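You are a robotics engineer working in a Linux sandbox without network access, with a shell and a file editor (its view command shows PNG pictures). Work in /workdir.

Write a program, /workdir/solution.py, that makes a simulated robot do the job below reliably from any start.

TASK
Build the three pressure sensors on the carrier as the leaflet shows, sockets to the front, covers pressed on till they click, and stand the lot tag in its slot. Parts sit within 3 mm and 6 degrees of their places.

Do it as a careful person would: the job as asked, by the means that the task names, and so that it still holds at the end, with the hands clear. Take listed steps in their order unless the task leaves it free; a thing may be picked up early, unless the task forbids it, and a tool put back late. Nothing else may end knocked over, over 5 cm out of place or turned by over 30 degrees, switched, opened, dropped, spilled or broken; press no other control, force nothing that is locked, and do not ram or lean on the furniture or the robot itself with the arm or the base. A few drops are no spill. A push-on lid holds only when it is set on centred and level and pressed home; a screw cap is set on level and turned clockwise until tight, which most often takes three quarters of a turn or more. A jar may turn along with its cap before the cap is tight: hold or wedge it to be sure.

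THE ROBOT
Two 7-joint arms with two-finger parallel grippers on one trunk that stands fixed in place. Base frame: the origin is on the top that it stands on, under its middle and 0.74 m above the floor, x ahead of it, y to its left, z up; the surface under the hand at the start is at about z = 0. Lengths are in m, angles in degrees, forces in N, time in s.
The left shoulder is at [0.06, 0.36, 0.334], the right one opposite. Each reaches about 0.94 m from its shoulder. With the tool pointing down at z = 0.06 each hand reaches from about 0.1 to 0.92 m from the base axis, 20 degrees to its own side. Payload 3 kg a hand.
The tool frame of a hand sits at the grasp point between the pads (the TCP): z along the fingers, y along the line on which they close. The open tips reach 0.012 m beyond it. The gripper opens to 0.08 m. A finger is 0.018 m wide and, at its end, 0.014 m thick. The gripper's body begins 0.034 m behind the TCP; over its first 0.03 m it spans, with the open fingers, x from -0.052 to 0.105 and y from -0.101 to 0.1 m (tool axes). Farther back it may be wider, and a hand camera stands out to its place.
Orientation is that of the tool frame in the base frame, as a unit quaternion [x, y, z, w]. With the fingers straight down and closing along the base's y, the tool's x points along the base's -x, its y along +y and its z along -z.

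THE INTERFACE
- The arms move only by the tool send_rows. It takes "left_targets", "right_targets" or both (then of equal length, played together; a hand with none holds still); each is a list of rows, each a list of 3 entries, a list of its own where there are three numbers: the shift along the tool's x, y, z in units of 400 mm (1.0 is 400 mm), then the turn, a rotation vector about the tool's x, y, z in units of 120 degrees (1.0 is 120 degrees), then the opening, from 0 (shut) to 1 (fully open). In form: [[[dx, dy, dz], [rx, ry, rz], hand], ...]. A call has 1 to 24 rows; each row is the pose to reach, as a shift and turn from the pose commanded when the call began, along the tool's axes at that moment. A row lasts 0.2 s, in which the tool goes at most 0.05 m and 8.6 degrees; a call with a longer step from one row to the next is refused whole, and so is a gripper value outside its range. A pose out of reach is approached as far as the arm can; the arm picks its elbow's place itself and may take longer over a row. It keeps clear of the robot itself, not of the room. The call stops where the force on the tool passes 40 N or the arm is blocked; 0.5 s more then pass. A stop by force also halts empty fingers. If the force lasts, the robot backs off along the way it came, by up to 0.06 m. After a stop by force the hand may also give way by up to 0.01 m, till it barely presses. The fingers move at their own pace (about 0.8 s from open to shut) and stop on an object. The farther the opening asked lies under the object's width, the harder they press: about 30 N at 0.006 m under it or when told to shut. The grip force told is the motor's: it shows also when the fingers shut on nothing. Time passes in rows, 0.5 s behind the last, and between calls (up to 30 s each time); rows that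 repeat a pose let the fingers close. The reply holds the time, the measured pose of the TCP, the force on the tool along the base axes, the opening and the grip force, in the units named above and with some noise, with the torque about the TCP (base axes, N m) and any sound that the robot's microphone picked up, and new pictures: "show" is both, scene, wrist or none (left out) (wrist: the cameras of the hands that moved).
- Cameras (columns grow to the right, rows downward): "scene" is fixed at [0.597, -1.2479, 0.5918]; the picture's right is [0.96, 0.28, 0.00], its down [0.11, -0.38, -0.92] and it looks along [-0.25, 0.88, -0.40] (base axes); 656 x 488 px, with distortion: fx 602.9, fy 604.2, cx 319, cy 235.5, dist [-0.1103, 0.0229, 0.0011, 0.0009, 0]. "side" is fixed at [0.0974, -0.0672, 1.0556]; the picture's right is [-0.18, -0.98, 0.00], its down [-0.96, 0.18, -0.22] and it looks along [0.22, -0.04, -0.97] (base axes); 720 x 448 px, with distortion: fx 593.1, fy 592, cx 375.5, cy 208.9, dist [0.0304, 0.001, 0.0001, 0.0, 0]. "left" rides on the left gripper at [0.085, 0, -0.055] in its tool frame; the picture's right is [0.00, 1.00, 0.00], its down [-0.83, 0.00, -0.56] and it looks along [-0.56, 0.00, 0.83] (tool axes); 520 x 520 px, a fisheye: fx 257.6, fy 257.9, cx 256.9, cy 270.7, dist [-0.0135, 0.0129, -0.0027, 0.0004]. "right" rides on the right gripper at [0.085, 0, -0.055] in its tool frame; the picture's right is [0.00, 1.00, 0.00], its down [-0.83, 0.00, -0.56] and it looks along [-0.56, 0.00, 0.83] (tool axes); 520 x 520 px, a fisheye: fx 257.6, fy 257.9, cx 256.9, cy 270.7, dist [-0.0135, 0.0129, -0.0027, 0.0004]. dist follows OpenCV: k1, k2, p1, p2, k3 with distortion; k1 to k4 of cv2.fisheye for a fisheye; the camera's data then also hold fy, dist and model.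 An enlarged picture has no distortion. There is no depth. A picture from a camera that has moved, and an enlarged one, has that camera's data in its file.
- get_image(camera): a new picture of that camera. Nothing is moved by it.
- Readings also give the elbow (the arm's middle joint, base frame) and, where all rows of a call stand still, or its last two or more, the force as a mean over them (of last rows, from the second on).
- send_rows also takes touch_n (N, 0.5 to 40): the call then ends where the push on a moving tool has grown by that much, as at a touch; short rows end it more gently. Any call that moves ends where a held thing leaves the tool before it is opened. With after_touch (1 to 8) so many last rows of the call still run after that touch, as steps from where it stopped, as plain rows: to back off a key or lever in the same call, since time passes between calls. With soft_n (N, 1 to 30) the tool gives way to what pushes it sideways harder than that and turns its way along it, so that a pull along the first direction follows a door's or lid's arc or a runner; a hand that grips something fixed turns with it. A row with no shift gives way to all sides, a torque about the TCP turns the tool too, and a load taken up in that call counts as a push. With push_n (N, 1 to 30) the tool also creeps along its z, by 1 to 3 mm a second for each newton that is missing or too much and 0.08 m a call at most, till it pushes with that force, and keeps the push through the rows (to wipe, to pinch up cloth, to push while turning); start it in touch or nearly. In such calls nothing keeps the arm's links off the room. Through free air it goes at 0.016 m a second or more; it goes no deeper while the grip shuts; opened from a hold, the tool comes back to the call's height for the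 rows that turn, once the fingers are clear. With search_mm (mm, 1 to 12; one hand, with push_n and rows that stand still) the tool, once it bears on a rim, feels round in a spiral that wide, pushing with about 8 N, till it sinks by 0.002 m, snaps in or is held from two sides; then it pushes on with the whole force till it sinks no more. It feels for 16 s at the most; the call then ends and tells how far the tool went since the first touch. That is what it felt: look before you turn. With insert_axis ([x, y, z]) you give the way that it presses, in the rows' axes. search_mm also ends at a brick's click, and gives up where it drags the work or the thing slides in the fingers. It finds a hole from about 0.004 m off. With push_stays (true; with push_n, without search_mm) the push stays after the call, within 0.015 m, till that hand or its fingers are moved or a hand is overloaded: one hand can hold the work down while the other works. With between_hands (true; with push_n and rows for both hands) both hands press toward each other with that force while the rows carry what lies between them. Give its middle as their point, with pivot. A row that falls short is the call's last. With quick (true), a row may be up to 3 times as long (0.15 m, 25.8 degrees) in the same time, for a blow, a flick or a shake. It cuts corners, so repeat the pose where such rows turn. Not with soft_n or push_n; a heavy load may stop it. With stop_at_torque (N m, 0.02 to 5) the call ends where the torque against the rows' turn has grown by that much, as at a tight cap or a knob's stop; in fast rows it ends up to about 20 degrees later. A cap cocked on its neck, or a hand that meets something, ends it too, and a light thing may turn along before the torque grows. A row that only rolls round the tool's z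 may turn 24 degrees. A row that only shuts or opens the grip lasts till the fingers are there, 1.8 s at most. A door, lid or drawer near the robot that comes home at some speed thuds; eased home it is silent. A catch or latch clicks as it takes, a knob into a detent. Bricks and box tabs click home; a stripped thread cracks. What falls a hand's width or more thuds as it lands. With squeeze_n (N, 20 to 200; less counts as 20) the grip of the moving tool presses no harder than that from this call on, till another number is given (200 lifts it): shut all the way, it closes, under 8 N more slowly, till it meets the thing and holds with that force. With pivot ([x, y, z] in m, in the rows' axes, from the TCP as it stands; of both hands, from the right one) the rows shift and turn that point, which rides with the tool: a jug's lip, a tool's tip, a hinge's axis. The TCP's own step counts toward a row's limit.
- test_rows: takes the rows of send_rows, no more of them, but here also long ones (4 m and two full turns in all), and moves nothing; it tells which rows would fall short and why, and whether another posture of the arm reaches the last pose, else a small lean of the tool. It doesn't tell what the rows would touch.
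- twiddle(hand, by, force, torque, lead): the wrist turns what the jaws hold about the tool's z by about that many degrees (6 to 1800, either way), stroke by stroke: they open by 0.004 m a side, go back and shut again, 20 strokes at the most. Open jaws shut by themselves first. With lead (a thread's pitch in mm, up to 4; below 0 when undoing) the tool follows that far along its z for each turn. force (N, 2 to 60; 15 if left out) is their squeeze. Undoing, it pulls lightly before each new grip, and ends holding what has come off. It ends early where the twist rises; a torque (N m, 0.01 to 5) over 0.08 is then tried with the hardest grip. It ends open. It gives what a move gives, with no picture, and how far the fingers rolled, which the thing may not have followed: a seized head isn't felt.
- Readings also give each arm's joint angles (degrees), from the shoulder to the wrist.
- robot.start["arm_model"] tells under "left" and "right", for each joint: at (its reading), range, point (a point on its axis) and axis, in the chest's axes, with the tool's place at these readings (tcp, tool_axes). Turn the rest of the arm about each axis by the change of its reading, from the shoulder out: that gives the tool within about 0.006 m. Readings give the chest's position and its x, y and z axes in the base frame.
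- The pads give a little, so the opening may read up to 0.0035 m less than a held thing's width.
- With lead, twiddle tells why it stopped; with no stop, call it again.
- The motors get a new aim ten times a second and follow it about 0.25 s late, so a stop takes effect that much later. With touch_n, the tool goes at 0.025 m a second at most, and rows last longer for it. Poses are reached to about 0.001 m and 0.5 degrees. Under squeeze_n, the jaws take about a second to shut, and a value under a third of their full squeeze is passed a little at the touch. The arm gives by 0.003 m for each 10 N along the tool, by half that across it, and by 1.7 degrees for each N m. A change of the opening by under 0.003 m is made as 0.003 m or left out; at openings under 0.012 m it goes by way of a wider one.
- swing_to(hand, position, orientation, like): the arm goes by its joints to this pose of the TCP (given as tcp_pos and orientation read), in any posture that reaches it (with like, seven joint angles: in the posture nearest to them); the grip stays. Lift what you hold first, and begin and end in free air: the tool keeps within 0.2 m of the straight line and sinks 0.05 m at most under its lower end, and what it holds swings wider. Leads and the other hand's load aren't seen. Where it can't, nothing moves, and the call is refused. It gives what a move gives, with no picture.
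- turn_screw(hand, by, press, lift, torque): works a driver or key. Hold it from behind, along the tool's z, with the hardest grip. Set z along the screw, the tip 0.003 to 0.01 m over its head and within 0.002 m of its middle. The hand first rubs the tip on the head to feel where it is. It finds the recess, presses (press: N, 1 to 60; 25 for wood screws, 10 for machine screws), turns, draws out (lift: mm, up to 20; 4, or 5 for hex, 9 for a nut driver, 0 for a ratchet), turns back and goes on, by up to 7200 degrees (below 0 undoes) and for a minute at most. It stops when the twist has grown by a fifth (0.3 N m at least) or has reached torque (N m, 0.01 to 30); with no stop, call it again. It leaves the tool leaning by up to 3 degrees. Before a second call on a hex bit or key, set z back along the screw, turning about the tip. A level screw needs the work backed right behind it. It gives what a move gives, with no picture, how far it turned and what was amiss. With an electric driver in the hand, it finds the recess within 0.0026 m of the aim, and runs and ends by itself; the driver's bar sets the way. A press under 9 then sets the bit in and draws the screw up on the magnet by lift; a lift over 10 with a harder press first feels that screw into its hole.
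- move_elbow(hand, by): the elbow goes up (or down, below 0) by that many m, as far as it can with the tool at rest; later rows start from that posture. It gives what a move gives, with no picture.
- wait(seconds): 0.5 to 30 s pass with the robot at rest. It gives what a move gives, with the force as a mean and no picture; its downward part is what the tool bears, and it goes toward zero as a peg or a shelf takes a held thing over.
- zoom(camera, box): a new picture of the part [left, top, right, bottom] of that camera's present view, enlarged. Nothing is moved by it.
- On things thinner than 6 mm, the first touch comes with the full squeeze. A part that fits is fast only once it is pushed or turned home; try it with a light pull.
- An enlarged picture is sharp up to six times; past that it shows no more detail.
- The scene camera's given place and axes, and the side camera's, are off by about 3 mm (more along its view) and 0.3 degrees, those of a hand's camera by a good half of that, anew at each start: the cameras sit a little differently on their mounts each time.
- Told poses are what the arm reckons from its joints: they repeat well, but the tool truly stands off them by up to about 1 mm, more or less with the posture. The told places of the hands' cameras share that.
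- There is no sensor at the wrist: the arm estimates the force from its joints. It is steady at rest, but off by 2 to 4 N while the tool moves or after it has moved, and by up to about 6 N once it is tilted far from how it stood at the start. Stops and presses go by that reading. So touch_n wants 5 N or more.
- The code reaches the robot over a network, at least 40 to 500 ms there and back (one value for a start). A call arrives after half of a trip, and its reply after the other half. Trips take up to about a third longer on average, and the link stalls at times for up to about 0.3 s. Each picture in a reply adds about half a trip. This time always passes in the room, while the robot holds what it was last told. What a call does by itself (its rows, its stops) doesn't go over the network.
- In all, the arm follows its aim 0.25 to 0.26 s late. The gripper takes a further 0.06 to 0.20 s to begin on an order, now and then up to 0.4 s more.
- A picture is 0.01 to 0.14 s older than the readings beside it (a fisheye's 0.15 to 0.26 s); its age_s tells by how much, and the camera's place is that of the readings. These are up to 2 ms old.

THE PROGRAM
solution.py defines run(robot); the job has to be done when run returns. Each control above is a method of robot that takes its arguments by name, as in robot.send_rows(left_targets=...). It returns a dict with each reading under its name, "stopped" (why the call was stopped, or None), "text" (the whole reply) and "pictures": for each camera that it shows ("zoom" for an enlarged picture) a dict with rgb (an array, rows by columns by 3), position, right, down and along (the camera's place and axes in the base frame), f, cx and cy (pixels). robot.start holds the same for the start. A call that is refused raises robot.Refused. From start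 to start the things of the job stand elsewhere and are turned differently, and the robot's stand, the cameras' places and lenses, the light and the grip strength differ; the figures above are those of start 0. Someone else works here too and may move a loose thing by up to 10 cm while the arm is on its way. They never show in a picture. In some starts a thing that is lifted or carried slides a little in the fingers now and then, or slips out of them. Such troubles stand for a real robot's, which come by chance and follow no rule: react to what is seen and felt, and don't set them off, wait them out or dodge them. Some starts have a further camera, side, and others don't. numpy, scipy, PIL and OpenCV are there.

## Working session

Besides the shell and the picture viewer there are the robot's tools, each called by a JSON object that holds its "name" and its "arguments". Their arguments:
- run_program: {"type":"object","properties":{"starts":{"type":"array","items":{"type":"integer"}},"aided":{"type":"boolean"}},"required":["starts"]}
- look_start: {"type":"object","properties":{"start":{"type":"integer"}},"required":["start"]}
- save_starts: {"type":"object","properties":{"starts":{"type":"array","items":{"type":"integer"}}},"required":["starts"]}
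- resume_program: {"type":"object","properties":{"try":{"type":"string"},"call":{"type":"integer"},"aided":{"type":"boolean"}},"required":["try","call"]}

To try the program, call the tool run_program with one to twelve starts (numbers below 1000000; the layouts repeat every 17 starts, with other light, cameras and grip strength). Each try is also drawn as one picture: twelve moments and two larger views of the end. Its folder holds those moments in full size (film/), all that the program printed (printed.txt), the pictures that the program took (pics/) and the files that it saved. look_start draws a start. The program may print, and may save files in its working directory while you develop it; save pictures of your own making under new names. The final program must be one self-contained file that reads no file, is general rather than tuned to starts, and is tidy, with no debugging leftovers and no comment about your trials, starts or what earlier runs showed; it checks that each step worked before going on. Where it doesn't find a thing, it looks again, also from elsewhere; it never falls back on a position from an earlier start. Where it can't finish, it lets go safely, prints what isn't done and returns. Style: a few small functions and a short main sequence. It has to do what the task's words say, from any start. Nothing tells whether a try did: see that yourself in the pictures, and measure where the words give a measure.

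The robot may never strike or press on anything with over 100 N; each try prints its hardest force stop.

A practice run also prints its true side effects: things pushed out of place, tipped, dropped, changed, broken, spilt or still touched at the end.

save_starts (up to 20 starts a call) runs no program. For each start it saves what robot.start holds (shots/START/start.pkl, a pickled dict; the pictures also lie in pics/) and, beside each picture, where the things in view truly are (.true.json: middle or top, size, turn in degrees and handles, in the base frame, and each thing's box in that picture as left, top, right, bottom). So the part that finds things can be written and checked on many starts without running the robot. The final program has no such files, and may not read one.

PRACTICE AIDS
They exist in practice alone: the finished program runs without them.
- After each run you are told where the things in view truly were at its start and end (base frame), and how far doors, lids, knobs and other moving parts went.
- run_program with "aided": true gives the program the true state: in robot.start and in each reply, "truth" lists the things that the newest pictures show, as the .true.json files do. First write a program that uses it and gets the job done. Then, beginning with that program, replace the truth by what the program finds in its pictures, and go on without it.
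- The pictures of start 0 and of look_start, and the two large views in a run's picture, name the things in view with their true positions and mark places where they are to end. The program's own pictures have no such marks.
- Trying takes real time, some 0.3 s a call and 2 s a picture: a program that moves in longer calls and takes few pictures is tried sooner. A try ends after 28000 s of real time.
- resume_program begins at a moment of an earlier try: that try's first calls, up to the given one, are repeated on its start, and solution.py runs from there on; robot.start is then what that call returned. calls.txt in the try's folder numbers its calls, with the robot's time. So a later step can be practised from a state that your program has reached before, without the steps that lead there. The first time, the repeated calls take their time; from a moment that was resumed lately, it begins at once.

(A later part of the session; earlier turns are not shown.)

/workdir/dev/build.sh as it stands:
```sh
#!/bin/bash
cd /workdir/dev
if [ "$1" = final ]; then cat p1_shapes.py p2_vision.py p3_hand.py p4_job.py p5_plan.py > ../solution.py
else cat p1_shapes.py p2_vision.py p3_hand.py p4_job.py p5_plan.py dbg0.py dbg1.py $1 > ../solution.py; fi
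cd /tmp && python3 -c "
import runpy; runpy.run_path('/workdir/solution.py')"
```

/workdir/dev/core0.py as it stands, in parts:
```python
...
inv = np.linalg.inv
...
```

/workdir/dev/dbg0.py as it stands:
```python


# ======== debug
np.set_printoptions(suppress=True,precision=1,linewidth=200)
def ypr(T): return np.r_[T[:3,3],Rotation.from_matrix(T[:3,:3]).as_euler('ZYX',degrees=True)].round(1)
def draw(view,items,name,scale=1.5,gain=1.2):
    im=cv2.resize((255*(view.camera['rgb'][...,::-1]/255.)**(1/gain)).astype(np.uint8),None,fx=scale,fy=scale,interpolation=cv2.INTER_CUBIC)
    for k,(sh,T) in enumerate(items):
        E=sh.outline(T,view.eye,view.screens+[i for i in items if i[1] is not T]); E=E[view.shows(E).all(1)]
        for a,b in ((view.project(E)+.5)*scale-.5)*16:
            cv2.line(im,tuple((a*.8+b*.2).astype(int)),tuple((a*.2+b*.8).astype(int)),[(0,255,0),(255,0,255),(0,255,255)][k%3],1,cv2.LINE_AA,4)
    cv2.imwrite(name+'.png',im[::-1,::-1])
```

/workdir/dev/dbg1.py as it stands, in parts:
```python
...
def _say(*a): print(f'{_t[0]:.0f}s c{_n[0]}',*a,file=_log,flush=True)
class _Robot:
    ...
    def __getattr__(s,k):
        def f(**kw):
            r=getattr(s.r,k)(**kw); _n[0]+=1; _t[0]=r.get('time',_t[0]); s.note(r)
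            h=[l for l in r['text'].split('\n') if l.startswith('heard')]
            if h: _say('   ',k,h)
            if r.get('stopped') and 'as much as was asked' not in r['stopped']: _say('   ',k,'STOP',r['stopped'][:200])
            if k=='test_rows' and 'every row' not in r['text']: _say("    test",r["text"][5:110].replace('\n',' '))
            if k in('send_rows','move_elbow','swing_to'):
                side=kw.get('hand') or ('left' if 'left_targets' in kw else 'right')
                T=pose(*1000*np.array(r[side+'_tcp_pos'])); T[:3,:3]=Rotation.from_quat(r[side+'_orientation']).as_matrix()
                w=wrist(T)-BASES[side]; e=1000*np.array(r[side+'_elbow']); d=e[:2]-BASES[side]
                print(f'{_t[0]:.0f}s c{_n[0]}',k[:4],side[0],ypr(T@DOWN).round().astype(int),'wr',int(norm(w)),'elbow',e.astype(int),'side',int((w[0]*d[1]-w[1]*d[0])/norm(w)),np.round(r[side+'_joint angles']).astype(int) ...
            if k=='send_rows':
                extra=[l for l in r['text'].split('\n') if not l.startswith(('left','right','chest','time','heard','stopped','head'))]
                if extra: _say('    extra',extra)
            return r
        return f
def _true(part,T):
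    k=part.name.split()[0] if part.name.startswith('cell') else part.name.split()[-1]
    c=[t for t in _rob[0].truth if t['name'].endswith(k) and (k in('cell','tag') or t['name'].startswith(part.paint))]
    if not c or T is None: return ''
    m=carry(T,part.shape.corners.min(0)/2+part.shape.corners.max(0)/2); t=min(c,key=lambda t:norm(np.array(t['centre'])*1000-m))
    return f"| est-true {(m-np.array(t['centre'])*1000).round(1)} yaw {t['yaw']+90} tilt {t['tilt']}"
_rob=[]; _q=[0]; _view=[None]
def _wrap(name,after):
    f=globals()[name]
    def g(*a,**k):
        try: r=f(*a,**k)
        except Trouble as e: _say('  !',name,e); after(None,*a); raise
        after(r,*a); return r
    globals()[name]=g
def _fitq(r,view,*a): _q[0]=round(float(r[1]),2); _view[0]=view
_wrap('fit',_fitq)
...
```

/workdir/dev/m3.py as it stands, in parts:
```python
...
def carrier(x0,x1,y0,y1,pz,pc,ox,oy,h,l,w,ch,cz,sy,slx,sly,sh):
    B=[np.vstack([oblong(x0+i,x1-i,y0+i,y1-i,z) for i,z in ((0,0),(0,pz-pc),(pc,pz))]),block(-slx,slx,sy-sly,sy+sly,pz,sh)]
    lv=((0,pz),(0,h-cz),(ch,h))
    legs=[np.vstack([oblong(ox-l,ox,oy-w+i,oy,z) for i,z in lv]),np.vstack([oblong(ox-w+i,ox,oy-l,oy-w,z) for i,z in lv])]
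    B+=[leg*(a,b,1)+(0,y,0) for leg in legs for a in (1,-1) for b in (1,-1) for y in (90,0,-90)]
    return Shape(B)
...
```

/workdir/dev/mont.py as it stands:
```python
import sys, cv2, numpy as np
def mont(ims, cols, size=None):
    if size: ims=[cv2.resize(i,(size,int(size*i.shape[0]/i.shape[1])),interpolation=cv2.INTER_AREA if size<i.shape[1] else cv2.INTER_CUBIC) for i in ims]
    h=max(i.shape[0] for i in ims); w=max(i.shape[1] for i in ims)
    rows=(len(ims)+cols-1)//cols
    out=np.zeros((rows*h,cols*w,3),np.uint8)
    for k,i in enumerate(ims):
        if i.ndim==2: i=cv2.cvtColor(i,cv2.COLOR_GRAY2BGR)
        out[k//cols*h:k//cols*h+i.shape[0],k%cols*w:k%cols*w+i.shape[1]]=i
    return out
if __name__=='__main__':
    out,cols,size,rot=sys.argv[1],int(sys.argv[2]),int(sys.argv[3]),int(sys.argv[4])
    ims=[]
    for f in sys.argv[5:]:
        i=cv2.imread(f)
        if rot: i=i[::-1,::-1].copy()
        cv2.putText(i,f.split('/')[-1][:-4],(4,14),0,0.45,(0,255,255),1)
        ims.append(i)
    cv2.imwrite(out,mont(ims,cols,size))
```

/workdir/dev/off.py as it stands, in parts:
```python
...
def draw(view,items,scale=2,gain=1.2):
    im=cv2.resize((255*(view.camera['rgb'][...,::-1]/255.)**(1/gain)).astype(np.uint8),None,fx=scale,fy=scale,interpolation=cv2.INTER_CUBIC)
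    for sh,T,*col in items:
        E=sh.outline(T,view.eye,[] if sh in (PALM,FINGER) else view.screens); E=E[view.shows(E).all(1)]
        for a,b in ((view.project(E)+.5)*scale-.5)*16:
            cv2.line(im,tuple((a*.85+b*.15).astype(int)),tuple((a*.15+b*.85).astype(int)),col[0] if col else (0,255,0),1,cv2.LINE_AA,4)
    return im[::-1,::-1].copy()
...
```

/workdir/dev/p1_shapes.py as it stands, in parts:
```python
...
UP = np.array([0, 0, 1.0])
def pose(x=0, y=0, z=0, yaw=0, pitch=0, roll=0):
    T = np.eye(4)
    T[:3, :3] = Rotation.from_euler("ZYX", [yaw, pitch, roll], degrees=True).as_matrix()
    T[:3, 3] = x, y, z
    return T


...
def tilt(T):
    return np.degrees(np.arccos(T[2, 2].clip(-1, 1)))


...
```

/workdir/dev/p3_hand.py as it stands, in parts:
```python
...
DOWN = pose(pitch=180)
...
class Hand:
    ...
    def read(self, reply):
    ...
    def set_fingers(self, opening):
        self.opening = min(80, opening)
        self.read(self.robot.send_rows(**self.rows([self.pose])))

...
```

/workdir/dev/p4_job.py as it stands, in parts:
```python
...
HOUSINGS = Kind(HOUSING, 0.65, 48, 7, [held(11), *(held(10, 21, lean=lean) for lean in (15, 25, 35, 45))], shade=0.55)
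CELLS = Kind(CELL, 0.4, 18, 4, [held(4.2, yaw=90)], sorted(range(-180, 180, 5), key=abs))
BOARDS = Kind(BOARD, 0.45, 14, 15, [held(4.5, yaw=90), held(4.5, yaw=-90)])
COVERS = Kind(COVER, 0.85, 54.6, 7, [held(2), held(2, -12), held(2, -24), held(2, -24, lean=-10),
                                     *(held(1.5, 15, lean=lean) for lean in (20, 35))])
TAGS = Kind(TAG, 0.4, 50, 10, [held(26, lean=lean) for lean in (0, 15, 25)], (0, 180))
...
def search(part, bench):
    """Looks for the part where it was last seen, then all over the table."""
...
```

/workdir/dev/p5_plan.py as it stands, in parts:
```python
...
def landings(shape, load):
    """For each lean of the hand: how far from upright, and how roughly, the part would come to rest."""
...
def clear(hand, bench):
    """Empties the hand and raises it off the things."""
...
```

```bash
cd /workdir/dev; python3 - <<'E'
s=open('dbg1.py').read()
i=s.index("def _fitq")
s=s[:i]+'''def _fitq(r,views,*a): _q[0]=round(float(r[1]),2); _view[0]=views[0]
_wrap('fit',_fitq)
_l=[0]
_wrap('likeness',lambda r,*a:_l.__setitem__(0,round(float(r),2)))
def _pic(view,items,tag): draw(view,items,f'd{_n[0]:04}_{tag}',1)
def _zxy(T): return np.r_[T[:3,3],Rotation.from_matrix((T@DOWN)[:3,:3]).as_euler('ZXY',degrees=True)].round().astype(int)
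def _surv(r,b):
    _say('carrier',ypr(b.carrier.pose),'leaflet',b.leaflet.pose is not None and ypr(b.leaflet.pose))
    for p in b.parts: _say(' survey',p.name,'MISSING' if p.pose is None else ypr(p.pose),_true(p,p.pose))
_wrap('survey',_surv)
def _sight(r,p,b,s): _say(' sight',p.name,ypr(p.pose),_l[0],_true(p,p.pose)); _pic(_view[0],[(p.shape,p.pose)],'sight')
_wrap('sight',_sight)
import pickle as _pickle
def _rec(r,views,p,spot,b):
    _say(' recog',p.name,spot.round(),ypr(r[0]),'tilt',round(tilt(r[0])),'M',round(r[1],2),_true(p,r[0]))
    for k,v in enumerate(views): _pic(v,[(p.shape,r[0])],f'rec{k}')
    _pickle.dump(dict(views=[(v.camera,v.eye,v.screens and [T for _,T in v.screens]) for v in views],gains=views[0].gains,name=p.name,spot=spot,truth=_rob[0].truth,result=r,bench={o.name:(o.pose,o.done) for o in (b.carrier,b.leaflet,*b.parts)}),open(f'rec{_n[0]:04}.pkl','wb'))
_wrap('recognise',_rec)
_wrap('calibrate',lambda r,h,t:_say('cal',h.side,h.camera_error,ypr(t.carrier.pose)))
_wrap('choose_grip',lambda r,p,t:r and _say(' grip',p.name,p.hand.side,'direct' if r[0].direct else f'OTHER land {landings(p.shape,r[0].load)[0].min():.0f}','tool',_zxy(p.pose@r[0].tool),'w',round(r[0].width),r[1]))
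_wrap('take',lambda r,p,t,s:_say(' took',p.name,'w',round(p.hand.width,1),p.hand.part and ypr(DOWN@p.hand.load)))
def _load(r,view,p): _say(' load',ypr(DOWN@p.hand.load),_q[0],'w',round(p.hand.width,1),_true(p,p.pose))
_wrap('sight_load',_load)
def _host(r,view,p,t): _say(' host',ypr(p.host.pose),_q[0]); _pic(view,[(p.shape,p.pose),(p.host.shape,p.host.pose)],'host')
_wrap('sight_host',_host)
_wrap('lower',lambda r,p,g,e:r is not None and _say(' lower','HIGH' if r>2.5 else '',round(r,1),ypr(inv(g)@p.hand.pose@p.hand.load),'tool',_zxy(p.hand.pose),'tilt',round(tilt(g)),'F',p.hand.force,bool(p.hand.stopped)))
def _seat(r,p,t): _say(' SEATED' if r else ' NOT SEATED',p.name,ypr(inv(p.goal)@p.pose),_q[0],_true(p,p.pose)); _pic(_view[0],[(p.shape,p.pose),(p.host.shape,p.host.pose)],'seat')
_wrap('is_seated',_seat)
_wrap('press',lambda r,p:_say(' press',p.hand.clicked))
for _k in ('search','set_down','put_in','clear'): _wrap(_k,lambda *a:0)
_run=run
def run(robot):
    _rob.append(_Robot(robot)); t0=_time.time(); _run(_rob[0]); _say('cpu',round(_time.process_time()),'wall',round(_time.time()-t0))
'''
s=s.replace("except Trouble as e: _say('  !',name,e); after(None,*a); raise","""except Trouble as e:
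            if not getattr(e,'told',0): _say('  !',name,e); e.told=1
            after(None,*a); raise""")
s=s.replace("""            if k=='send_rows':
                extra=[l for l in r['text'].split('\\n') if not l.startswith(('left','right','chest','time','heard','stopped','head'))]
                if extra: _say('    extra',extra)
""","")
open('dbg1.py','w').write(s)
E
cat > drop.py <<'E'


# ======== practice: let parts fall on the way, to exercise the recovery
_rng=np.random.default_rng(); _drop={'left':None,'part':None,'seen':set()}
DROP_P={HOUSINGS:.5,CELLS:.7,BOARDS:.7,COVERS:.5,TAGS:1}
_take0=take
def take(part,bench,*a):
    _drop.update(part=part,left=None)
    if part.name not in _drop['seen'] and _rng.random()<DROP_P[part.kind]: _drop['left']=int(_rng.integers(1,26))
    _drop['seen'].add(part.name)
    return _take0(part,bench,*a)
_ga=_Robot.__getattr__
def _ga2(s,k):
    f=_ga(s,k)
    if k!='send_rows': return f
    def g(**kw):
        key=[q for q in kw if q.endswith('targets')][0]; p=_drop['part']; rows=kw[key]
        if _drop['left'] is None or p.hand.part is None or rows[0][2]>0: return f(**kw)
        n=_drop['left']
        if 'touch_n' in kw: n=0; rows=[[[0,0,0],[0,0,0],0]]*3; kw={}
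        if n>=len(rows): _drop['left']-=len(rows); return f(**kw)
        rows=[[a,b,min(1,(p.hand.span+8)/80) if i>=n else 0] for i,(a,b,c) in enumerate(rows[:n+3])]
        _drop['left']=None; r=f(**{**kw,key:rows}); r['stopped']='let fall in practice'; r['text']+=' left the tool'
        _say('    FELL',p.name,np.round(1000*np.array(r[p.hand.side+'_tcp_pos'])))
        return r
    return g
_Robot.__getattr__=_ga2
_mount0=mount
def mount(part,bench,lost=False):
    if not (part.host.done or lost): return
    try: _mount0(part,bench,lost)
    except Trouble as e:
        _say('  ! GAVE UP',e); print('GAVE UP',e)
        try: clear(part.hand,bench)
        except Trouble: part.hand.part=None; part.hand.set_fingers(80)
E
cat > rep.py <<'E'
import sys,glob,re,numpy as np
for d in sorted(glob.glob(f'/workdir/runs/{sys.argv[1]}_*'),key=lambda d:int(d.split('start')[1])):
    print('==',d.split('/')[-1],end=' ')
    try:
        L=open(d+'/trace.txt').read().split('\n')[:-1]
        E=np.array([[int(v) for v in re.search(r'elbow \[(.*?)\]',l).group(1).split()] for l in L])
        i=abs(E[:,1]).argmax(); k=E[:,2].argmin()
        print('t',L[-1].split()[0],'elbow max|y|',E[i],L[i].split()[1],'min z',E[k],L[k].split()[1])
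        out=[]
        for l in open(d+'/log.txt'):
            c=l.split()[1]; l=l.strip().replace('; the commanded pose is now the measured one','')
            if 'FELL' in l: out.append('\n  '+c+' FELL '+' '.join(l.split('FELL')[1].split('[')[0].split()[::1]).replace('of the ','').replace(' housing','' if 'cell' in l else ' hous'))
            elif 'left the tool' in l: out.append('\n  '+c+' SLIP')
            elif 'recog' in l: out.append('r'+re.search(r'tilt (\d+) M',l).group(1)+('/'+l.split()[-1] if '|' in l else '')+':'+re.search(r' M (\S+)',l).group(1))
            elif 'OTHER' in l: out.append('O'+l.split('land ')[1].split()[0])
            elif 'not between' in l and out and out[-1][0]=='\n': pass
            elif ('STOP' in l and 'it sank' not in l) or 'MISSING' in l: out.append('['+c+' '+' '.join(l.split()[2:])[:110]+']')
            elif '  !' in l: out.append('['+c+' '+l.split('!')[1].strip()[:50]+']')
            elif 'HIGH' in l: out.append('H'+l.split('HIGH')[1].split()[0])
            elif ' SEATED' in l and 'NOT' not in l: out.append('.')
            elif 'cpu' in l: out.append('\n  '+' '.join(l.split()[2:]))
        print('  '+' '.join(out))
    except Exception as e: print(e)
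E
./build.sh
```

```text
(no output)
```

{"name": "run_program", "arguments": {"starts": [3,10], "aided": true}}

```text
start 3: the program ran to its end; ended at 607 s after 342 calls; force stops 1, the hardest at 40 N; side effects: none; picture: runs/026_start3/film.png
truly, at the start (base frame, m): lot tag middle [0.386, -0.313, 0.027], turned -72.0 degrees; white sensor housing middle [0.173, 0.252, 0.014], turned -90.0 degrees; pressure cell middle [0.223, -0.293, 0.01], turned -72.0 degrees; red sensor board middle [0.345, -0.404, 0.02], turned -72.0 degrees; black sensor housing middle [0.26, 0.402, 0.014], turned -115.0 degrees; pressure cell middle [0.245, -0.36, 0.01], turned -72.0 degrees; green sensor board middle [0.299, -0.264, 0.02], turned -72.0 degrees; blue sensor housing middle [0.297, 0.223, 0.014], turned -81.0 degrees; pressure cell middle [0.267, -0.426, 0.01], turned -72.0 degrees; yellow sensor board middle [0.322, -0.334, 0.02], turned -72.0 degrees; white sensor cover middle [0.468, 0.39, 0.005], turned -93.0 degrees; black sensor cover middle [0.403, 0.184, 0.005], turned -90.0 degrees; blue sensor cover middle [0.483, 0.287, 0.005], turned -98.0 degrees; leaflet middle [0.558, 0.002, 0.133], turned -90.0 degrees; sensor parts holder middle [0.3, -0.341, 0.008], turned -72.0 degrees
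truly, at the end (base frame, m): lot tag middle [0.386, -0.313, 0.027], turned -72.0 degrees; white sensor housing middle [0.278, 0.086, 0.022], turned -90.0 degrees; pressure cell middle [0.223, -0.293, 0.01], turned -72.0 degrees; red sensor board middle [0.345, -0.404, 0.02], turned -72.0 degrees; black sensor housing middle [0.278, -0.005, 0.022], turned -90.0 degrees; pressure cell middle [0.245, -0.36, 0.01], turned -72.0 degrees; green sensor board middle [0.299, -0.264, 0.02], turned -72.0 degrees; blue sensor housing middle [0.278, -0.095, 0.022], turned -90.0 degrees; pressure cell middle [0.282, 0.077, 0.019], turned -73.0 degrees; yellow sensor board middle [0.322, -0.334, 0.02], turned -72.0 degrees; white sensor cover middle [0.468, 0.39, 0.005], turned -93.0 degrees; black sensor cover middle [0.403, 0.184, 0.005], turned -90.0 degrees; blue sensor cover middle [0.483, 0.287, 0.005], turned -98.0 degrees; leaflet middle [0.558, 0.002, 0.133], turned -90.0 degrees; sensor parts holder middle [0.3, -0.341, 0.008], turned -72.0 degrees
black housing: it is not between the fingers
cell of the white housing: it is not between the fingers
cell of the white housing: the hand met something on its way down
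cell of the white housing: the hand met something on its way down
cell of the white housing: the hand met something on its way down
cell of the white housing: the hand met something on its way down
cell of the white housing: the hand met something on its way down
cell of the white housing: the hand met something on its way down
cell of the white housing: the hand met something on its way down
cell of the white housing: the hand met something on its way down
cell of the white housing: the hand met something on its way down
the cell of the white housing could not be put in
Not done: cell of the white housing, cell of the black housing, cell of the blue housing, red board, green board, yellow board, white cover, black cover, blue cover, lot tag

start 10: the program ran to its end; ended at 695 s after 467 calls; force stops 0; side effects: none; picture: runs/026_start10/film.png
truly, at the start (base frame, m): lot tag middle [0.372, -0.257, 0.027], turned -94.0 degrees; white sensor housing middle [0.199, 0.419, 0.014], turned -99.0 degrees; pressure cell middle [0.228, -0.177, 0.01], turned -94.0 degrees; red sensor board middle [0.3, -0.326, 0.02], turned -94.0 degrees; black sensor housing middle [0.184, 0.531, 0.014], turned -92.0 degrees; pressure cell middle [0.224, -0.247, 0.01], turned -94.0 degrees; green sensor board middle [0.309, -0.179, 0.02], turned -94.0 degrees; blue sensor housing middle [0.292, 0.329, 0.014], turned -122.0 degrees; pressure cell middle [0.219, -0.317, 0.01], turned -94.0 degrees; yellow sensor board middle [0.305, -0.252, 0.02], turned -94.0 degrees; white sensor cover middle [0.305, 0.531, 0.005], turned -93.0 degrees; black sensor cover middle [0.428, 0.299, 0.005], turned -113.0 degrees; blue sensor cover middle [0.437, 0.403,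 0.005], turned -83.0 degrees; leaflet middle [0.617, 0.125, 0.133], turned -89.0 degrees; sensor parts holder middle [0.282, -0.251, 0.008], turned -94.0 degrees
truly, at the end (base frame, m): lot tag middle [0.285, -0.054, 0.029], turned 0.0 degrees; white sensor housing middle [0.278, 0.186, 0.022], turned -90.0 degrees; pressure cell middle [0.285, 0.095, 0.016], turned -95.0 degrees; red sensor board middle [0.285, 0.185, 0.028], turned -89.0 degrees; black sensor housing middle [0.278, 0.095, 0.022], turned -90.0 degrees; pressure cell middle [0.285, 0.006, 0.016], turned -95.0 degrees; green sensor board middle [0.285, 0.095, 0.028], turned -90.0 degrees; blue sensor housing middle [0.278, 0.006, 0.022], turned -90.0 degrees; pressure cell middle [0.285, 0.185, 0.016], turned -105.0 degrees; yellow sensor board middle [0.285, 0.006, 0.028], turned -90.0 degrees; white sensor cover middle [0.285, 0.186, 0.034], turned -90.0 degrees; black sensor cover middle [0.285, 0.095, 0.034], turned -90.0 degrees; blue sensor cover middle [0.285, 0.006, 0.034], turned -90.0 degrees; sensor parts holder middle [0.284, -0.252, 0.008], turned -94.0 degrees
blue housing: it is not between the fingers
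white housing: it is not where it was seen
blue cover: it is not between the fingers
```

```bash
cd /workdir; python3 dev/rep.py 026; grep -n "cell of the white" -A0 runs/026_start3/log.txt | head -30 | cut -c1-170; ls runs/026_start3 | grep rec | head
```

```text
== 026_start3 t 607s elbow max|y| [ 217 -437  609] c128 min z [  12 -119  549] c184
  . 
  c67 SLIP r0/0:1.49 . . O3 H5.3 
  c137 SLIP r0/0:0.99 [c159 take the hand met something on its way down] r0/0:0.96 [c184 take the hand met something on its way down] r0/0:0.98 [c205 take the hand met something on its way down] r0/0:0.99 [c226 take the hand met something on its way down] r0/0:1.0 [c247 take the hand met something on its way down] r0/0:0.98 O2 [c272 take the hand met something on its way down] r0/0:0.98 [c294 take the hand met something on its way down] r0/0:0.95 [c316 take the hand met something on its way down] r0/0:0.99 O2 O2 [c342 send_rows STOP stopped in row 8 (right hand): the force on the tool passed its limit at 40 N (the readings are] [c342 take the hand met something on its way down] 
  cpu 84 wall 370
== 026_start10 t 695s elbow max|y| [208 442 612] c344 min z [ 202 -147  537] c177
  
  c44 SLIP r0/0:1.2 . . [c99 sight it is not where it was seen] r90/0:0.03 r0/0:1.8 . O5 O5 . O3 . O4 . O3 . . O2 . . . 
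  c401 SLIP r0/0:0.9 . . 
  cpu 67 wall 430
5:20s c15  survey cell of the white housing [ 270.8 -424.4    6.    -0.    -0.     0. ] | est-true [3.8 1.6 0.5] yaw 18.0 tilt 0
--
43:201s c107  grip cell of the white housing right OTHER land 3 tool [ 274 -425   22  -15    0   30] w 18 38.23131885315053
44:206s c110  sight cell of the white housing [ 267.3 -425.1    6.    -0.    -0.     0. ] 0.91 | est-true [0.3 0.9 0.5] yaw 18.0 tilt 0
45:213s c114  took cell of the white housing w 16.0 [  5.1   0.  -15.4  17.  -29.   -8.7]
--
47:226s c123  grip cell of the white housing right direct tool [ 360 -500   16   90    0    0] w 18 38
48:232s c126  sight cell of the white housing [ 360.7 -499.6    0.1   -0.    -0.1   -0.3] 0.92 | est-true [0.7 0.4 0.6] yaw 19.0 tilt 0
49:239s c130  took cell of the white housing w 16.3 [ -0.3   0.  -16.1 -89.9   0.4  -0.1]
--
55:274s c152  recog cell of the white housing [284.  76.  10.] [283.5  76.3  14.5  62.1   0.   -0. ] tilt 0 M 0.99 | est-true [ 1.5  0.3 -0. ] yaw 16.0 tilt 0
56:274s c153  grip cell of the white housing right direct tool [284  76  31 177   0   0] w 18 30
57:289s c157  sight cell of the white housing [283.3  76.2  14.5  62.2   0.   -0. ] 0.89 | est-true [1.3 0.2 0. ] yaw 16.0 tilt 0
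--
59:293s c159  took cell of the white housing w 29.7 None
60:315s c174  recog cell of the white housing [284.  76.  10.] [ 283.7   76.9   14.7 -115.    -0.     0. ] tilt 0 M 0.96 | est-true [1.7 0.9 0.2] yaw 17.0 tilt 0
61:315s c175  grip cell of the white housing right direct tool [284  77  31   0   0   0] w 18 30
62:325s c178  sight cell of the white housing [ 283.2   76.9   14.7 -115.    -0.     0. ] 0.89 | est-true [1.2 0.9 0.2] yaw 17.0 tilt 0
63:325s c179  grip cell of the white housing right direct tool [283  77  31 -90   0   0] w 18 25
64:332s c182  sight cell of the white housing [ 283.7   76.8   14.7 -115.    -0.     0. ] 0.7 | est-true [1.7 0.8 0.2] yaw 17.0 tilt 0
--
66:337s c184  took cell of the white housing w 24.5 None
67:358s c199  recog cell of the white housing [284.  76.  10.] [283.7  76.6  14.2   7.1  -0.   -0. ] tilt 0 M 0.98 | est-true [ 1.7  0.6 -0.3] yaw 17.0 tilt 0
68:358s c200  grip cell of the white housing right direct tool [284  77  30  92   0   0] w 18 25
69:369s c203  sight cell of the white housing [283.   76.9  14.2   7.1  -0.   -0. ] 0.54 | est-true [ 1.   0.9 -0.3] yaw 17.0 tilt 0
--
71:373s c205  took cell of the white housing w 24.8 None
72:394s c220  recog cell of the white housing [284.  76.  10.] [ 283.7   76.9   14.8 -132.9   -0.     0. ] tilt 0 M 0.99 | est-true [1.7 0.9 0.3] yaw 17.0 tilt 0
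73:394s c221  grip cell of the white housing right direct tool [284  77  31 -88   0   0] w 18 25
74:405s c224  sight cell of the white housing [ 283.9   76.9   14.8 -132.9    0.     0. ] 0.71 | est-true [1.9 0.9 0.3] yaw 17.0 tilt 0
d0082_rec0.png
d0082_rec1.png
d0152_rec0.png
d0152_rec1.png
d0174_rec0.png
d0174_rec1.png
d0199_rec0.png
d0199_rec1.png
d0220_rec0.png
d0220_rec1.png
```

```bash
cd /workdir/runs/026_start3; sed -n 49,59p log.txt | cut -c1-190; grep -E " c1(2[6-9]|3[0-9]|5[4-9]) " trace.txt | cut -c1-170; rm -f /workdir/v/a.png; python3 ../../dev/mont.py /workdir/v/a.png 3 500 0 d0152_rec0.png d0152_rec1.png d0157_sight.png
```

```text
239s c130  took cell of the white housing w 16.3 [ -0.3   0.  -16.1 -89.9   0.4  -0.1]
246s c133  load [ -0.3  -0.1 -16.1 -89.9   0.4  -0.2] 0.91 w 16.3 | est-true [ 0.5  0.5 -0.2] yaw 18.0 tilt 0
246s c133  host [285.5  86.5   8.2   0.2  -0.1   0.1] 0.81
252s c136  lower HIGH 5.3 [0.5 1.2 5.2 0.3 0.2 0.1] tool [286  88  33  90   0   0] tilt 0 F [ 1.1 -1.   0.2] True
253s c137     send_rows STOP stopped in row 2 (right hand): the held thing left the tool; the commanded pose is now the measured one
253s c137   ! put_in it is not between the fingers
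274s c152  recog cell of the white housing [284.  76.  10.] [283.5  76.3  14.5  62.1   0.   -0. ] tilt 0 M 0.99 | est-true [ 1.5  0.3 -0. ] yaw 16.0 tilt 0
274s c153  grip cell of the white housing right direct tool [284  76  31 177   0   0] w 18 30
289s c157  sight cell of the white housing [283.3  76.2  14.5  62.2   0.   -0. ] 0.89 | est-true [1.3 0.2 0. ] yaw 16.0 tilt 0
293s c159   ! take the hand met something on its way down
293s c159  took cell of the white housing w 29.7 None
234s c127 send r [ 360 -500   68   90    0    0] wr 330 elbow [ 155 -407  642] side -3 [ -31    4    5  167   -4    8 -112] [-0. -0. -0.] 
237s c128 send r [ 361 -499   16   90    0    0] wr 330 elbow [ 217 -437  609] side -4 [ -26   18   -1  164   -8   -3 -109] [-0. -1.  1.] 
238s c129 send r [ 361 -499   16   90    0    0] wr 329 elbow [ 217 -437  609] side -4 [ -26   18   -1  164   -8   -3 -109] [-0. -0.  1.] 
239s c130 send r [ 362 -499   72   90    0    0] wr 330 elbow [ 150 -406  645] side -4 [ -34    3    8  168   -3    8 -113] [ 1. -0. -0.] 
245s c131 send r [283  85  72  90   0  -1] wr 496 elbow [ 191 -219  598] side -54 [ 37  22  23 137 -23  24 -10] [1. 1. 0.] 
248s c134 send r [285  86  72  90   0   0] wr 497 elbow [ 193 -218  596] side -55 [ 37  22  23 136 -22  24 -11] [ 0.  1. -0.] 
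250s c135 send r [285  87  36  90   0   0] wr 498 elbow [ 208 -198  575] side -59 [ 40  28  19 134 -27  20  -7] [ 1. -1.  1.] 
252s c136 send r [286  88  33  90   0   0] wr 499 elbow [ 210 -197  574] side -60 [ 40  29  19 134 -27  20  -8] [ 1. -1.  0.] STOP
253s c137 send r [286  87  72  90   0  -1] wr 497 elbow [ 191 -219  596] side -54 [ 37  22  23 136 -23  24 -10] [-1. -0. -1.] STOP
254s c138 send r [285  87 100  90   0  -1] wr 497 elbow [ 178 -233  610] side -48 [ 35  18  26 137 -19  27 -13] [ 0. -1. -1.] 
256s c139 send r [285  87 100  90   0  -1] wr 498 elbow [ 178 -233  610] side -48 [ 35  18  26 137 -19  27 -13] [ 1. -1. -2.] 
285s c154 send r [391  66  93 157   0   2] wr 545 elbow [ 206 -225  593] side -34 [ 36  23  15 128 -13  32 -95] [ 1. -0.  0.] 
287s c155 send r [284  77  72 177   0   0] wr 490 elbow [ 181 -218  602] side -43 [  41   21   19  138  -18   23 -101] [-0.  0.  0.] 
290s c158 send r [282  76  67 177   0   0] wr 488 elbow [ 184 -216  599] side -45 [  41   22   19  138  -18   22 -101] [ 0.  0. -0.] 
293s c159 send r [284  77  48 177   0   0] wr 491 elbow [ 195 -204  588] side -49 [  42   25   18  137  -21   20 -100] [ 0. -1.  2.] STOP
```

View /workdir/v/a.png

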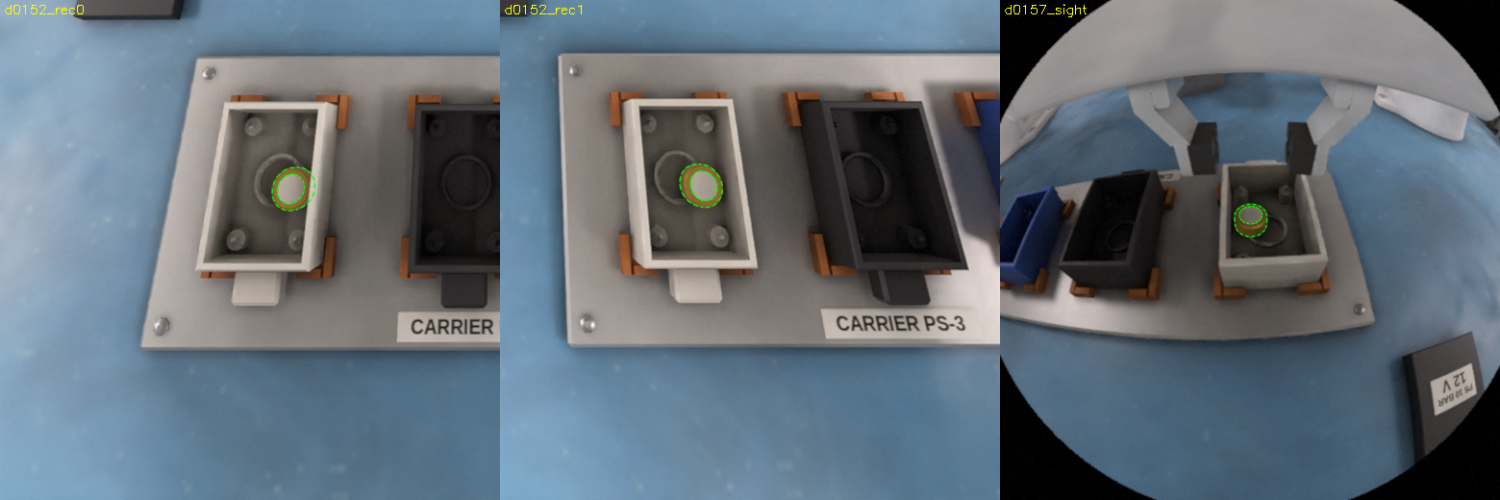

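```bash
cd /workdir/runs/026_start3; tail -12 log.txt | cut -c1-190; tail -5 trace.txt | cut -c1-170; cd ..; for f in 024_start{2,5,7,8} 026_start10; do grep -B3 "SEATED cell" $f/log.txt | grep lower | cut -c1-70; done; grep -h "lower" 026_start10/log.txt | cut -c1-110 | head -24; rm -f /workdir/v/a.png; python3 - <<'E'
import pickle,cv2
d=pickle.load(open('/workdir/runs/026_start3/rec0152.pkl','rb'))
import glob
f=sorted(glob.glob('/workdir/runs/026_start3/d*host.png'))[-1]; print(f)
im=cv2.imread(f); cv2.imwrite('/workdir/v/a.png',cv2.resize(im,None,fx=1.6,fy=1.6,interpolation=cv2.INTER_CUBIC))
E
```

```text
564s c316   ! take the hand met something on its way down
564s c316  took cell of the white housing w 29.7 None
583s c331  recog cell of the white housing [284.  76.  10.] [ 283.8   76.7   14.5 -118.7   -0.     0. ] tilt 0 M 0.99 | est-true [ 1.8  0.7 -0. ] yaw 16.0 tilt 0
583s c332     test  hand would fall short: row 2, 3, 4, 5, 6, 7 (row 2: the arm would meet the robot's body; short by 0.073 
583s c333  grip cell of the white housing right OTHER land 2 tool [284  77  30   1   0  15] w 18 30.231318853150533
594s c336  sight cell of the white housing [ 283.3   77.    14.5 -118.6   -0.     0. ] 0.92 | est-true [1.3 1.  0. ] yaw 16.0 tilt 0
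594s c337  grip cell of the white housing right OTHER land 2 tool [283  77  30   1   0 -15] w 18 30.231318853150533
602s c340  sight cell of the white housing [ 284.1   76.8   14.5 -118.6   -0.     0. ] 0.63 | est-true [2.1 0.8 0. ] yaw 16.0 tilt 0
607s c342     send_rows STOP stopped in row 8 (right hand): the force on the tool passed its limit at 40 N (the readings are from after the stop); the commanded pose is now the measured one
607s c342   ! take the hand met something on its way down
607s c342  took cell of the white housing w 29.7 None
607s c342 cpu 84 wall 370
580s c327 send r [370 -15 250   0  10   0] wr 489 elbow [ 102 -317  655] side 0 [ 47  -4  -2 135   9  56  40] [-0. -0. -0.] 
593s c334 send r [290  78  70   1  15   0] wr 522 elbow [ 166 -196  596] side 0 [ 55  22   5 132  19  35  42] [ 1. -1. -2.] 
601s c338 send r [277  77  71   1 -15   0] wr 464 elbow [  84 -174  601] side 42 [ 95  22 -29 143 -16  12  83] [ 1. -1. -1.] 
604s c341 send r [280  77  67   2 -15   0] wr 466 elbow [  85 -169  598] side 44 [ 94  22 -28 142 -16  12  82] [ 0. -1.  0.] 
607s c342 send r [282  76  33   1 -15   0] wr 466 elbow [  89 -143  575] side 50 [ 92  28 -26 141 -15   8  82] [ 1. -2. -1.] STOP
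205s c125  lower True [ 0.5  0.8  0.2  0.  -0.3  0.1] F [-0.5 -0.1  0.
260s c161  lower True [-0.1  0.4  0.3  0.1  0.1  0.1] F [ 2.8 -1.5 -0.
312s c194  lower True [0.6 0.3 0.4 0.1 0.1 0.1] F [-0.2 -2.9 -2. ] Tru
192s c125  lower True [-0.1 -0.2  0.5 -0.   0.2 -0.3] F [ 0.1 -0.3  0.
225s c146  lower True [-0.1  0.1  1.7  0.  -0.1 -0.2] F [ 0.1  0.1 -0.
280s c179  lower True [ 0.3 -0.4  0.6  0.2  0.1  0. ] F [ 0.9 -0.2  0.
193s c128  lower True [-0.3  0.5  0.6  0.   0.3  0.2] F [0.9 0.5 0. ] 
242s c161  lower True [-0.5  0.1  0.3  0.1  0.1 -0.3] F [ 1.2  1.7 -2.
268s c179  lower True [-0.3 -0.1  0.3 -0.3  0.3 -0.3] F [ 2.   0.7 -0.
205s c133  lower True [-0.2 -0.8 -0.3  0.1  0.   0.3] F [ 0.9 -2.   2.
271s c181  lower True [ 0.3 -1.2  0.8 -0.3 -1.7 -0.5] F [ 0.  -2.   2.
318s c214  lower True [ 0.1 -0.1  0.3  0.2 -0.1 -0. ] F [ 1.5 -3.4  0.
282s c177  lower  1.3 [-0.4 -0.4  1.3  0.1  0.1  0.1] tool [285 185  3
332s c211  lower  0.2 [-0.3  0.2  0.2 -0.2 -0.2  0.1] tool [284  94  2
382s c245  lower  0.5 [ 0.3  0.4  0.5 -0.1  0.1 -0.1] tool [285   5  3
130s c73  lower  0.2 [ 0.2 -0.2  0.2 -0.1  0.   0.2] tool [306   5  32   1   0  25] tilt 0 F [ 0.   0.  -1.3] 
157s c91  lower  -1.2 [-0.1 -0.1 -1.2  0.1  0.2 -0.1] tool [305  95  33   1   0  45] tilt 0 F [-1.4  0.9 -0.7]
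226s c136  lower  -1.3 [ 0.3 -0.  -1.2 -0.   0.2 -0.1] tool [305 186  33   0   0  45] tilt 0 F [-0.7  0.3 -0.1
257s c161  lower  0.1 [ 0.2  0.5  0.   0.2 -0.1 -0.1] tool [ 407 -400   16    0    0   45] tilt 0 F [ 1.7 -1.1
282s c177  lower  1.3 [-0.4 -0.4  1.3  0.1  0.1  0.1] tool [285 185  30  90   0   0] tilt 0 F [-0.2 -0.4  0.3]
308s c195  lower  -0.1 [ 0.3  0.8 -0.1 -0.1 -0.1  0.2] tool [183 -40  16   0   0  25] tilt 0 F [ 0.3 -1.3 -0.2
332s c211  lower  0.2 [-0.3  0.2  0.2 -0.2 -0.2  0.1] tool [284  94  28  90   0   0] tilt 0 F [-0.3 -1.   0.2]
358s c229  lower  0.1 [ 0.2  0.2  0.1 -0.2 -0.1 -0.2] tool [ 426 -280   17    0    0   40] tilt 0 F [ 0.3 -0.4
382s c245  lower  0.5 [ 0.3  0.4  0.5 -0.1  0.1 -0.1] tool [285   5  30  90   1   0] tilt 0 F [-0.9 -1.   1.1]
406s c263  lower  -0.4 [-0.5  0.3 -0.4  0.3  0.1 -0.2] tool [ 439 -320   17    0    0   30] tilt 0 F [ 0.6 -0.
433s c279  lower  0.1 [ 0.6  0.1  0.1  0.3 -0.1 -0.3] tool [285 184  38  91   0   0] tilt 0 F [ 0.9 -0.9  2.1]
458s c297  lower  0.3 [ 0.6  0.4  0.3 -0.3 -0.2 -0. ] tool [285  94  38  90   0   0] tilt 0 F [-0.8 -0.7  1.2]
482s c315  lower  -0.3 [ 0.5  0.6 -0.3 -0.4  0.   0.1] tool [ 442 -259   17    0    0   20] tilt 0 F [-0.3 -0.
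507s c331  lower  0.8 [ 0.2  0.6  0.8 -0.   0.  -0.2] tool [285   5  38  90   0   1] tilt 0 F [-0.1  1.   1.5]
535s c352  lower  -0.2 [-0.3  0.3 -0.1 -0.1  0.1 -0.1] tool [298 186  46   0   0  20] tilt 0 F [-2.3 -0.2 -0.4
574s c380  lower  -0.0 [ 1.  -0.2 -0.  -0.3 -0.3  0.2] tool [285  95  44   0   0   0] tilt 0 F [ 0.9  2.  -0.5
644s c430  lower  0.2 [-0.   0.2  0.2 -0.2  0.1  0.1] tool [283   6  44   0   0   0] tilt 0 F [-1.1 -0.1  0.5]
686s c460  lower  0.2 [-0.   0.4  0.2  0.1  0.1  0.3] tool [284 -54  48  90   0  15] tilt 0 F [ 0.2 -0.5  1.5]
/workdir/runs/026_start3/d0133_host.png
```

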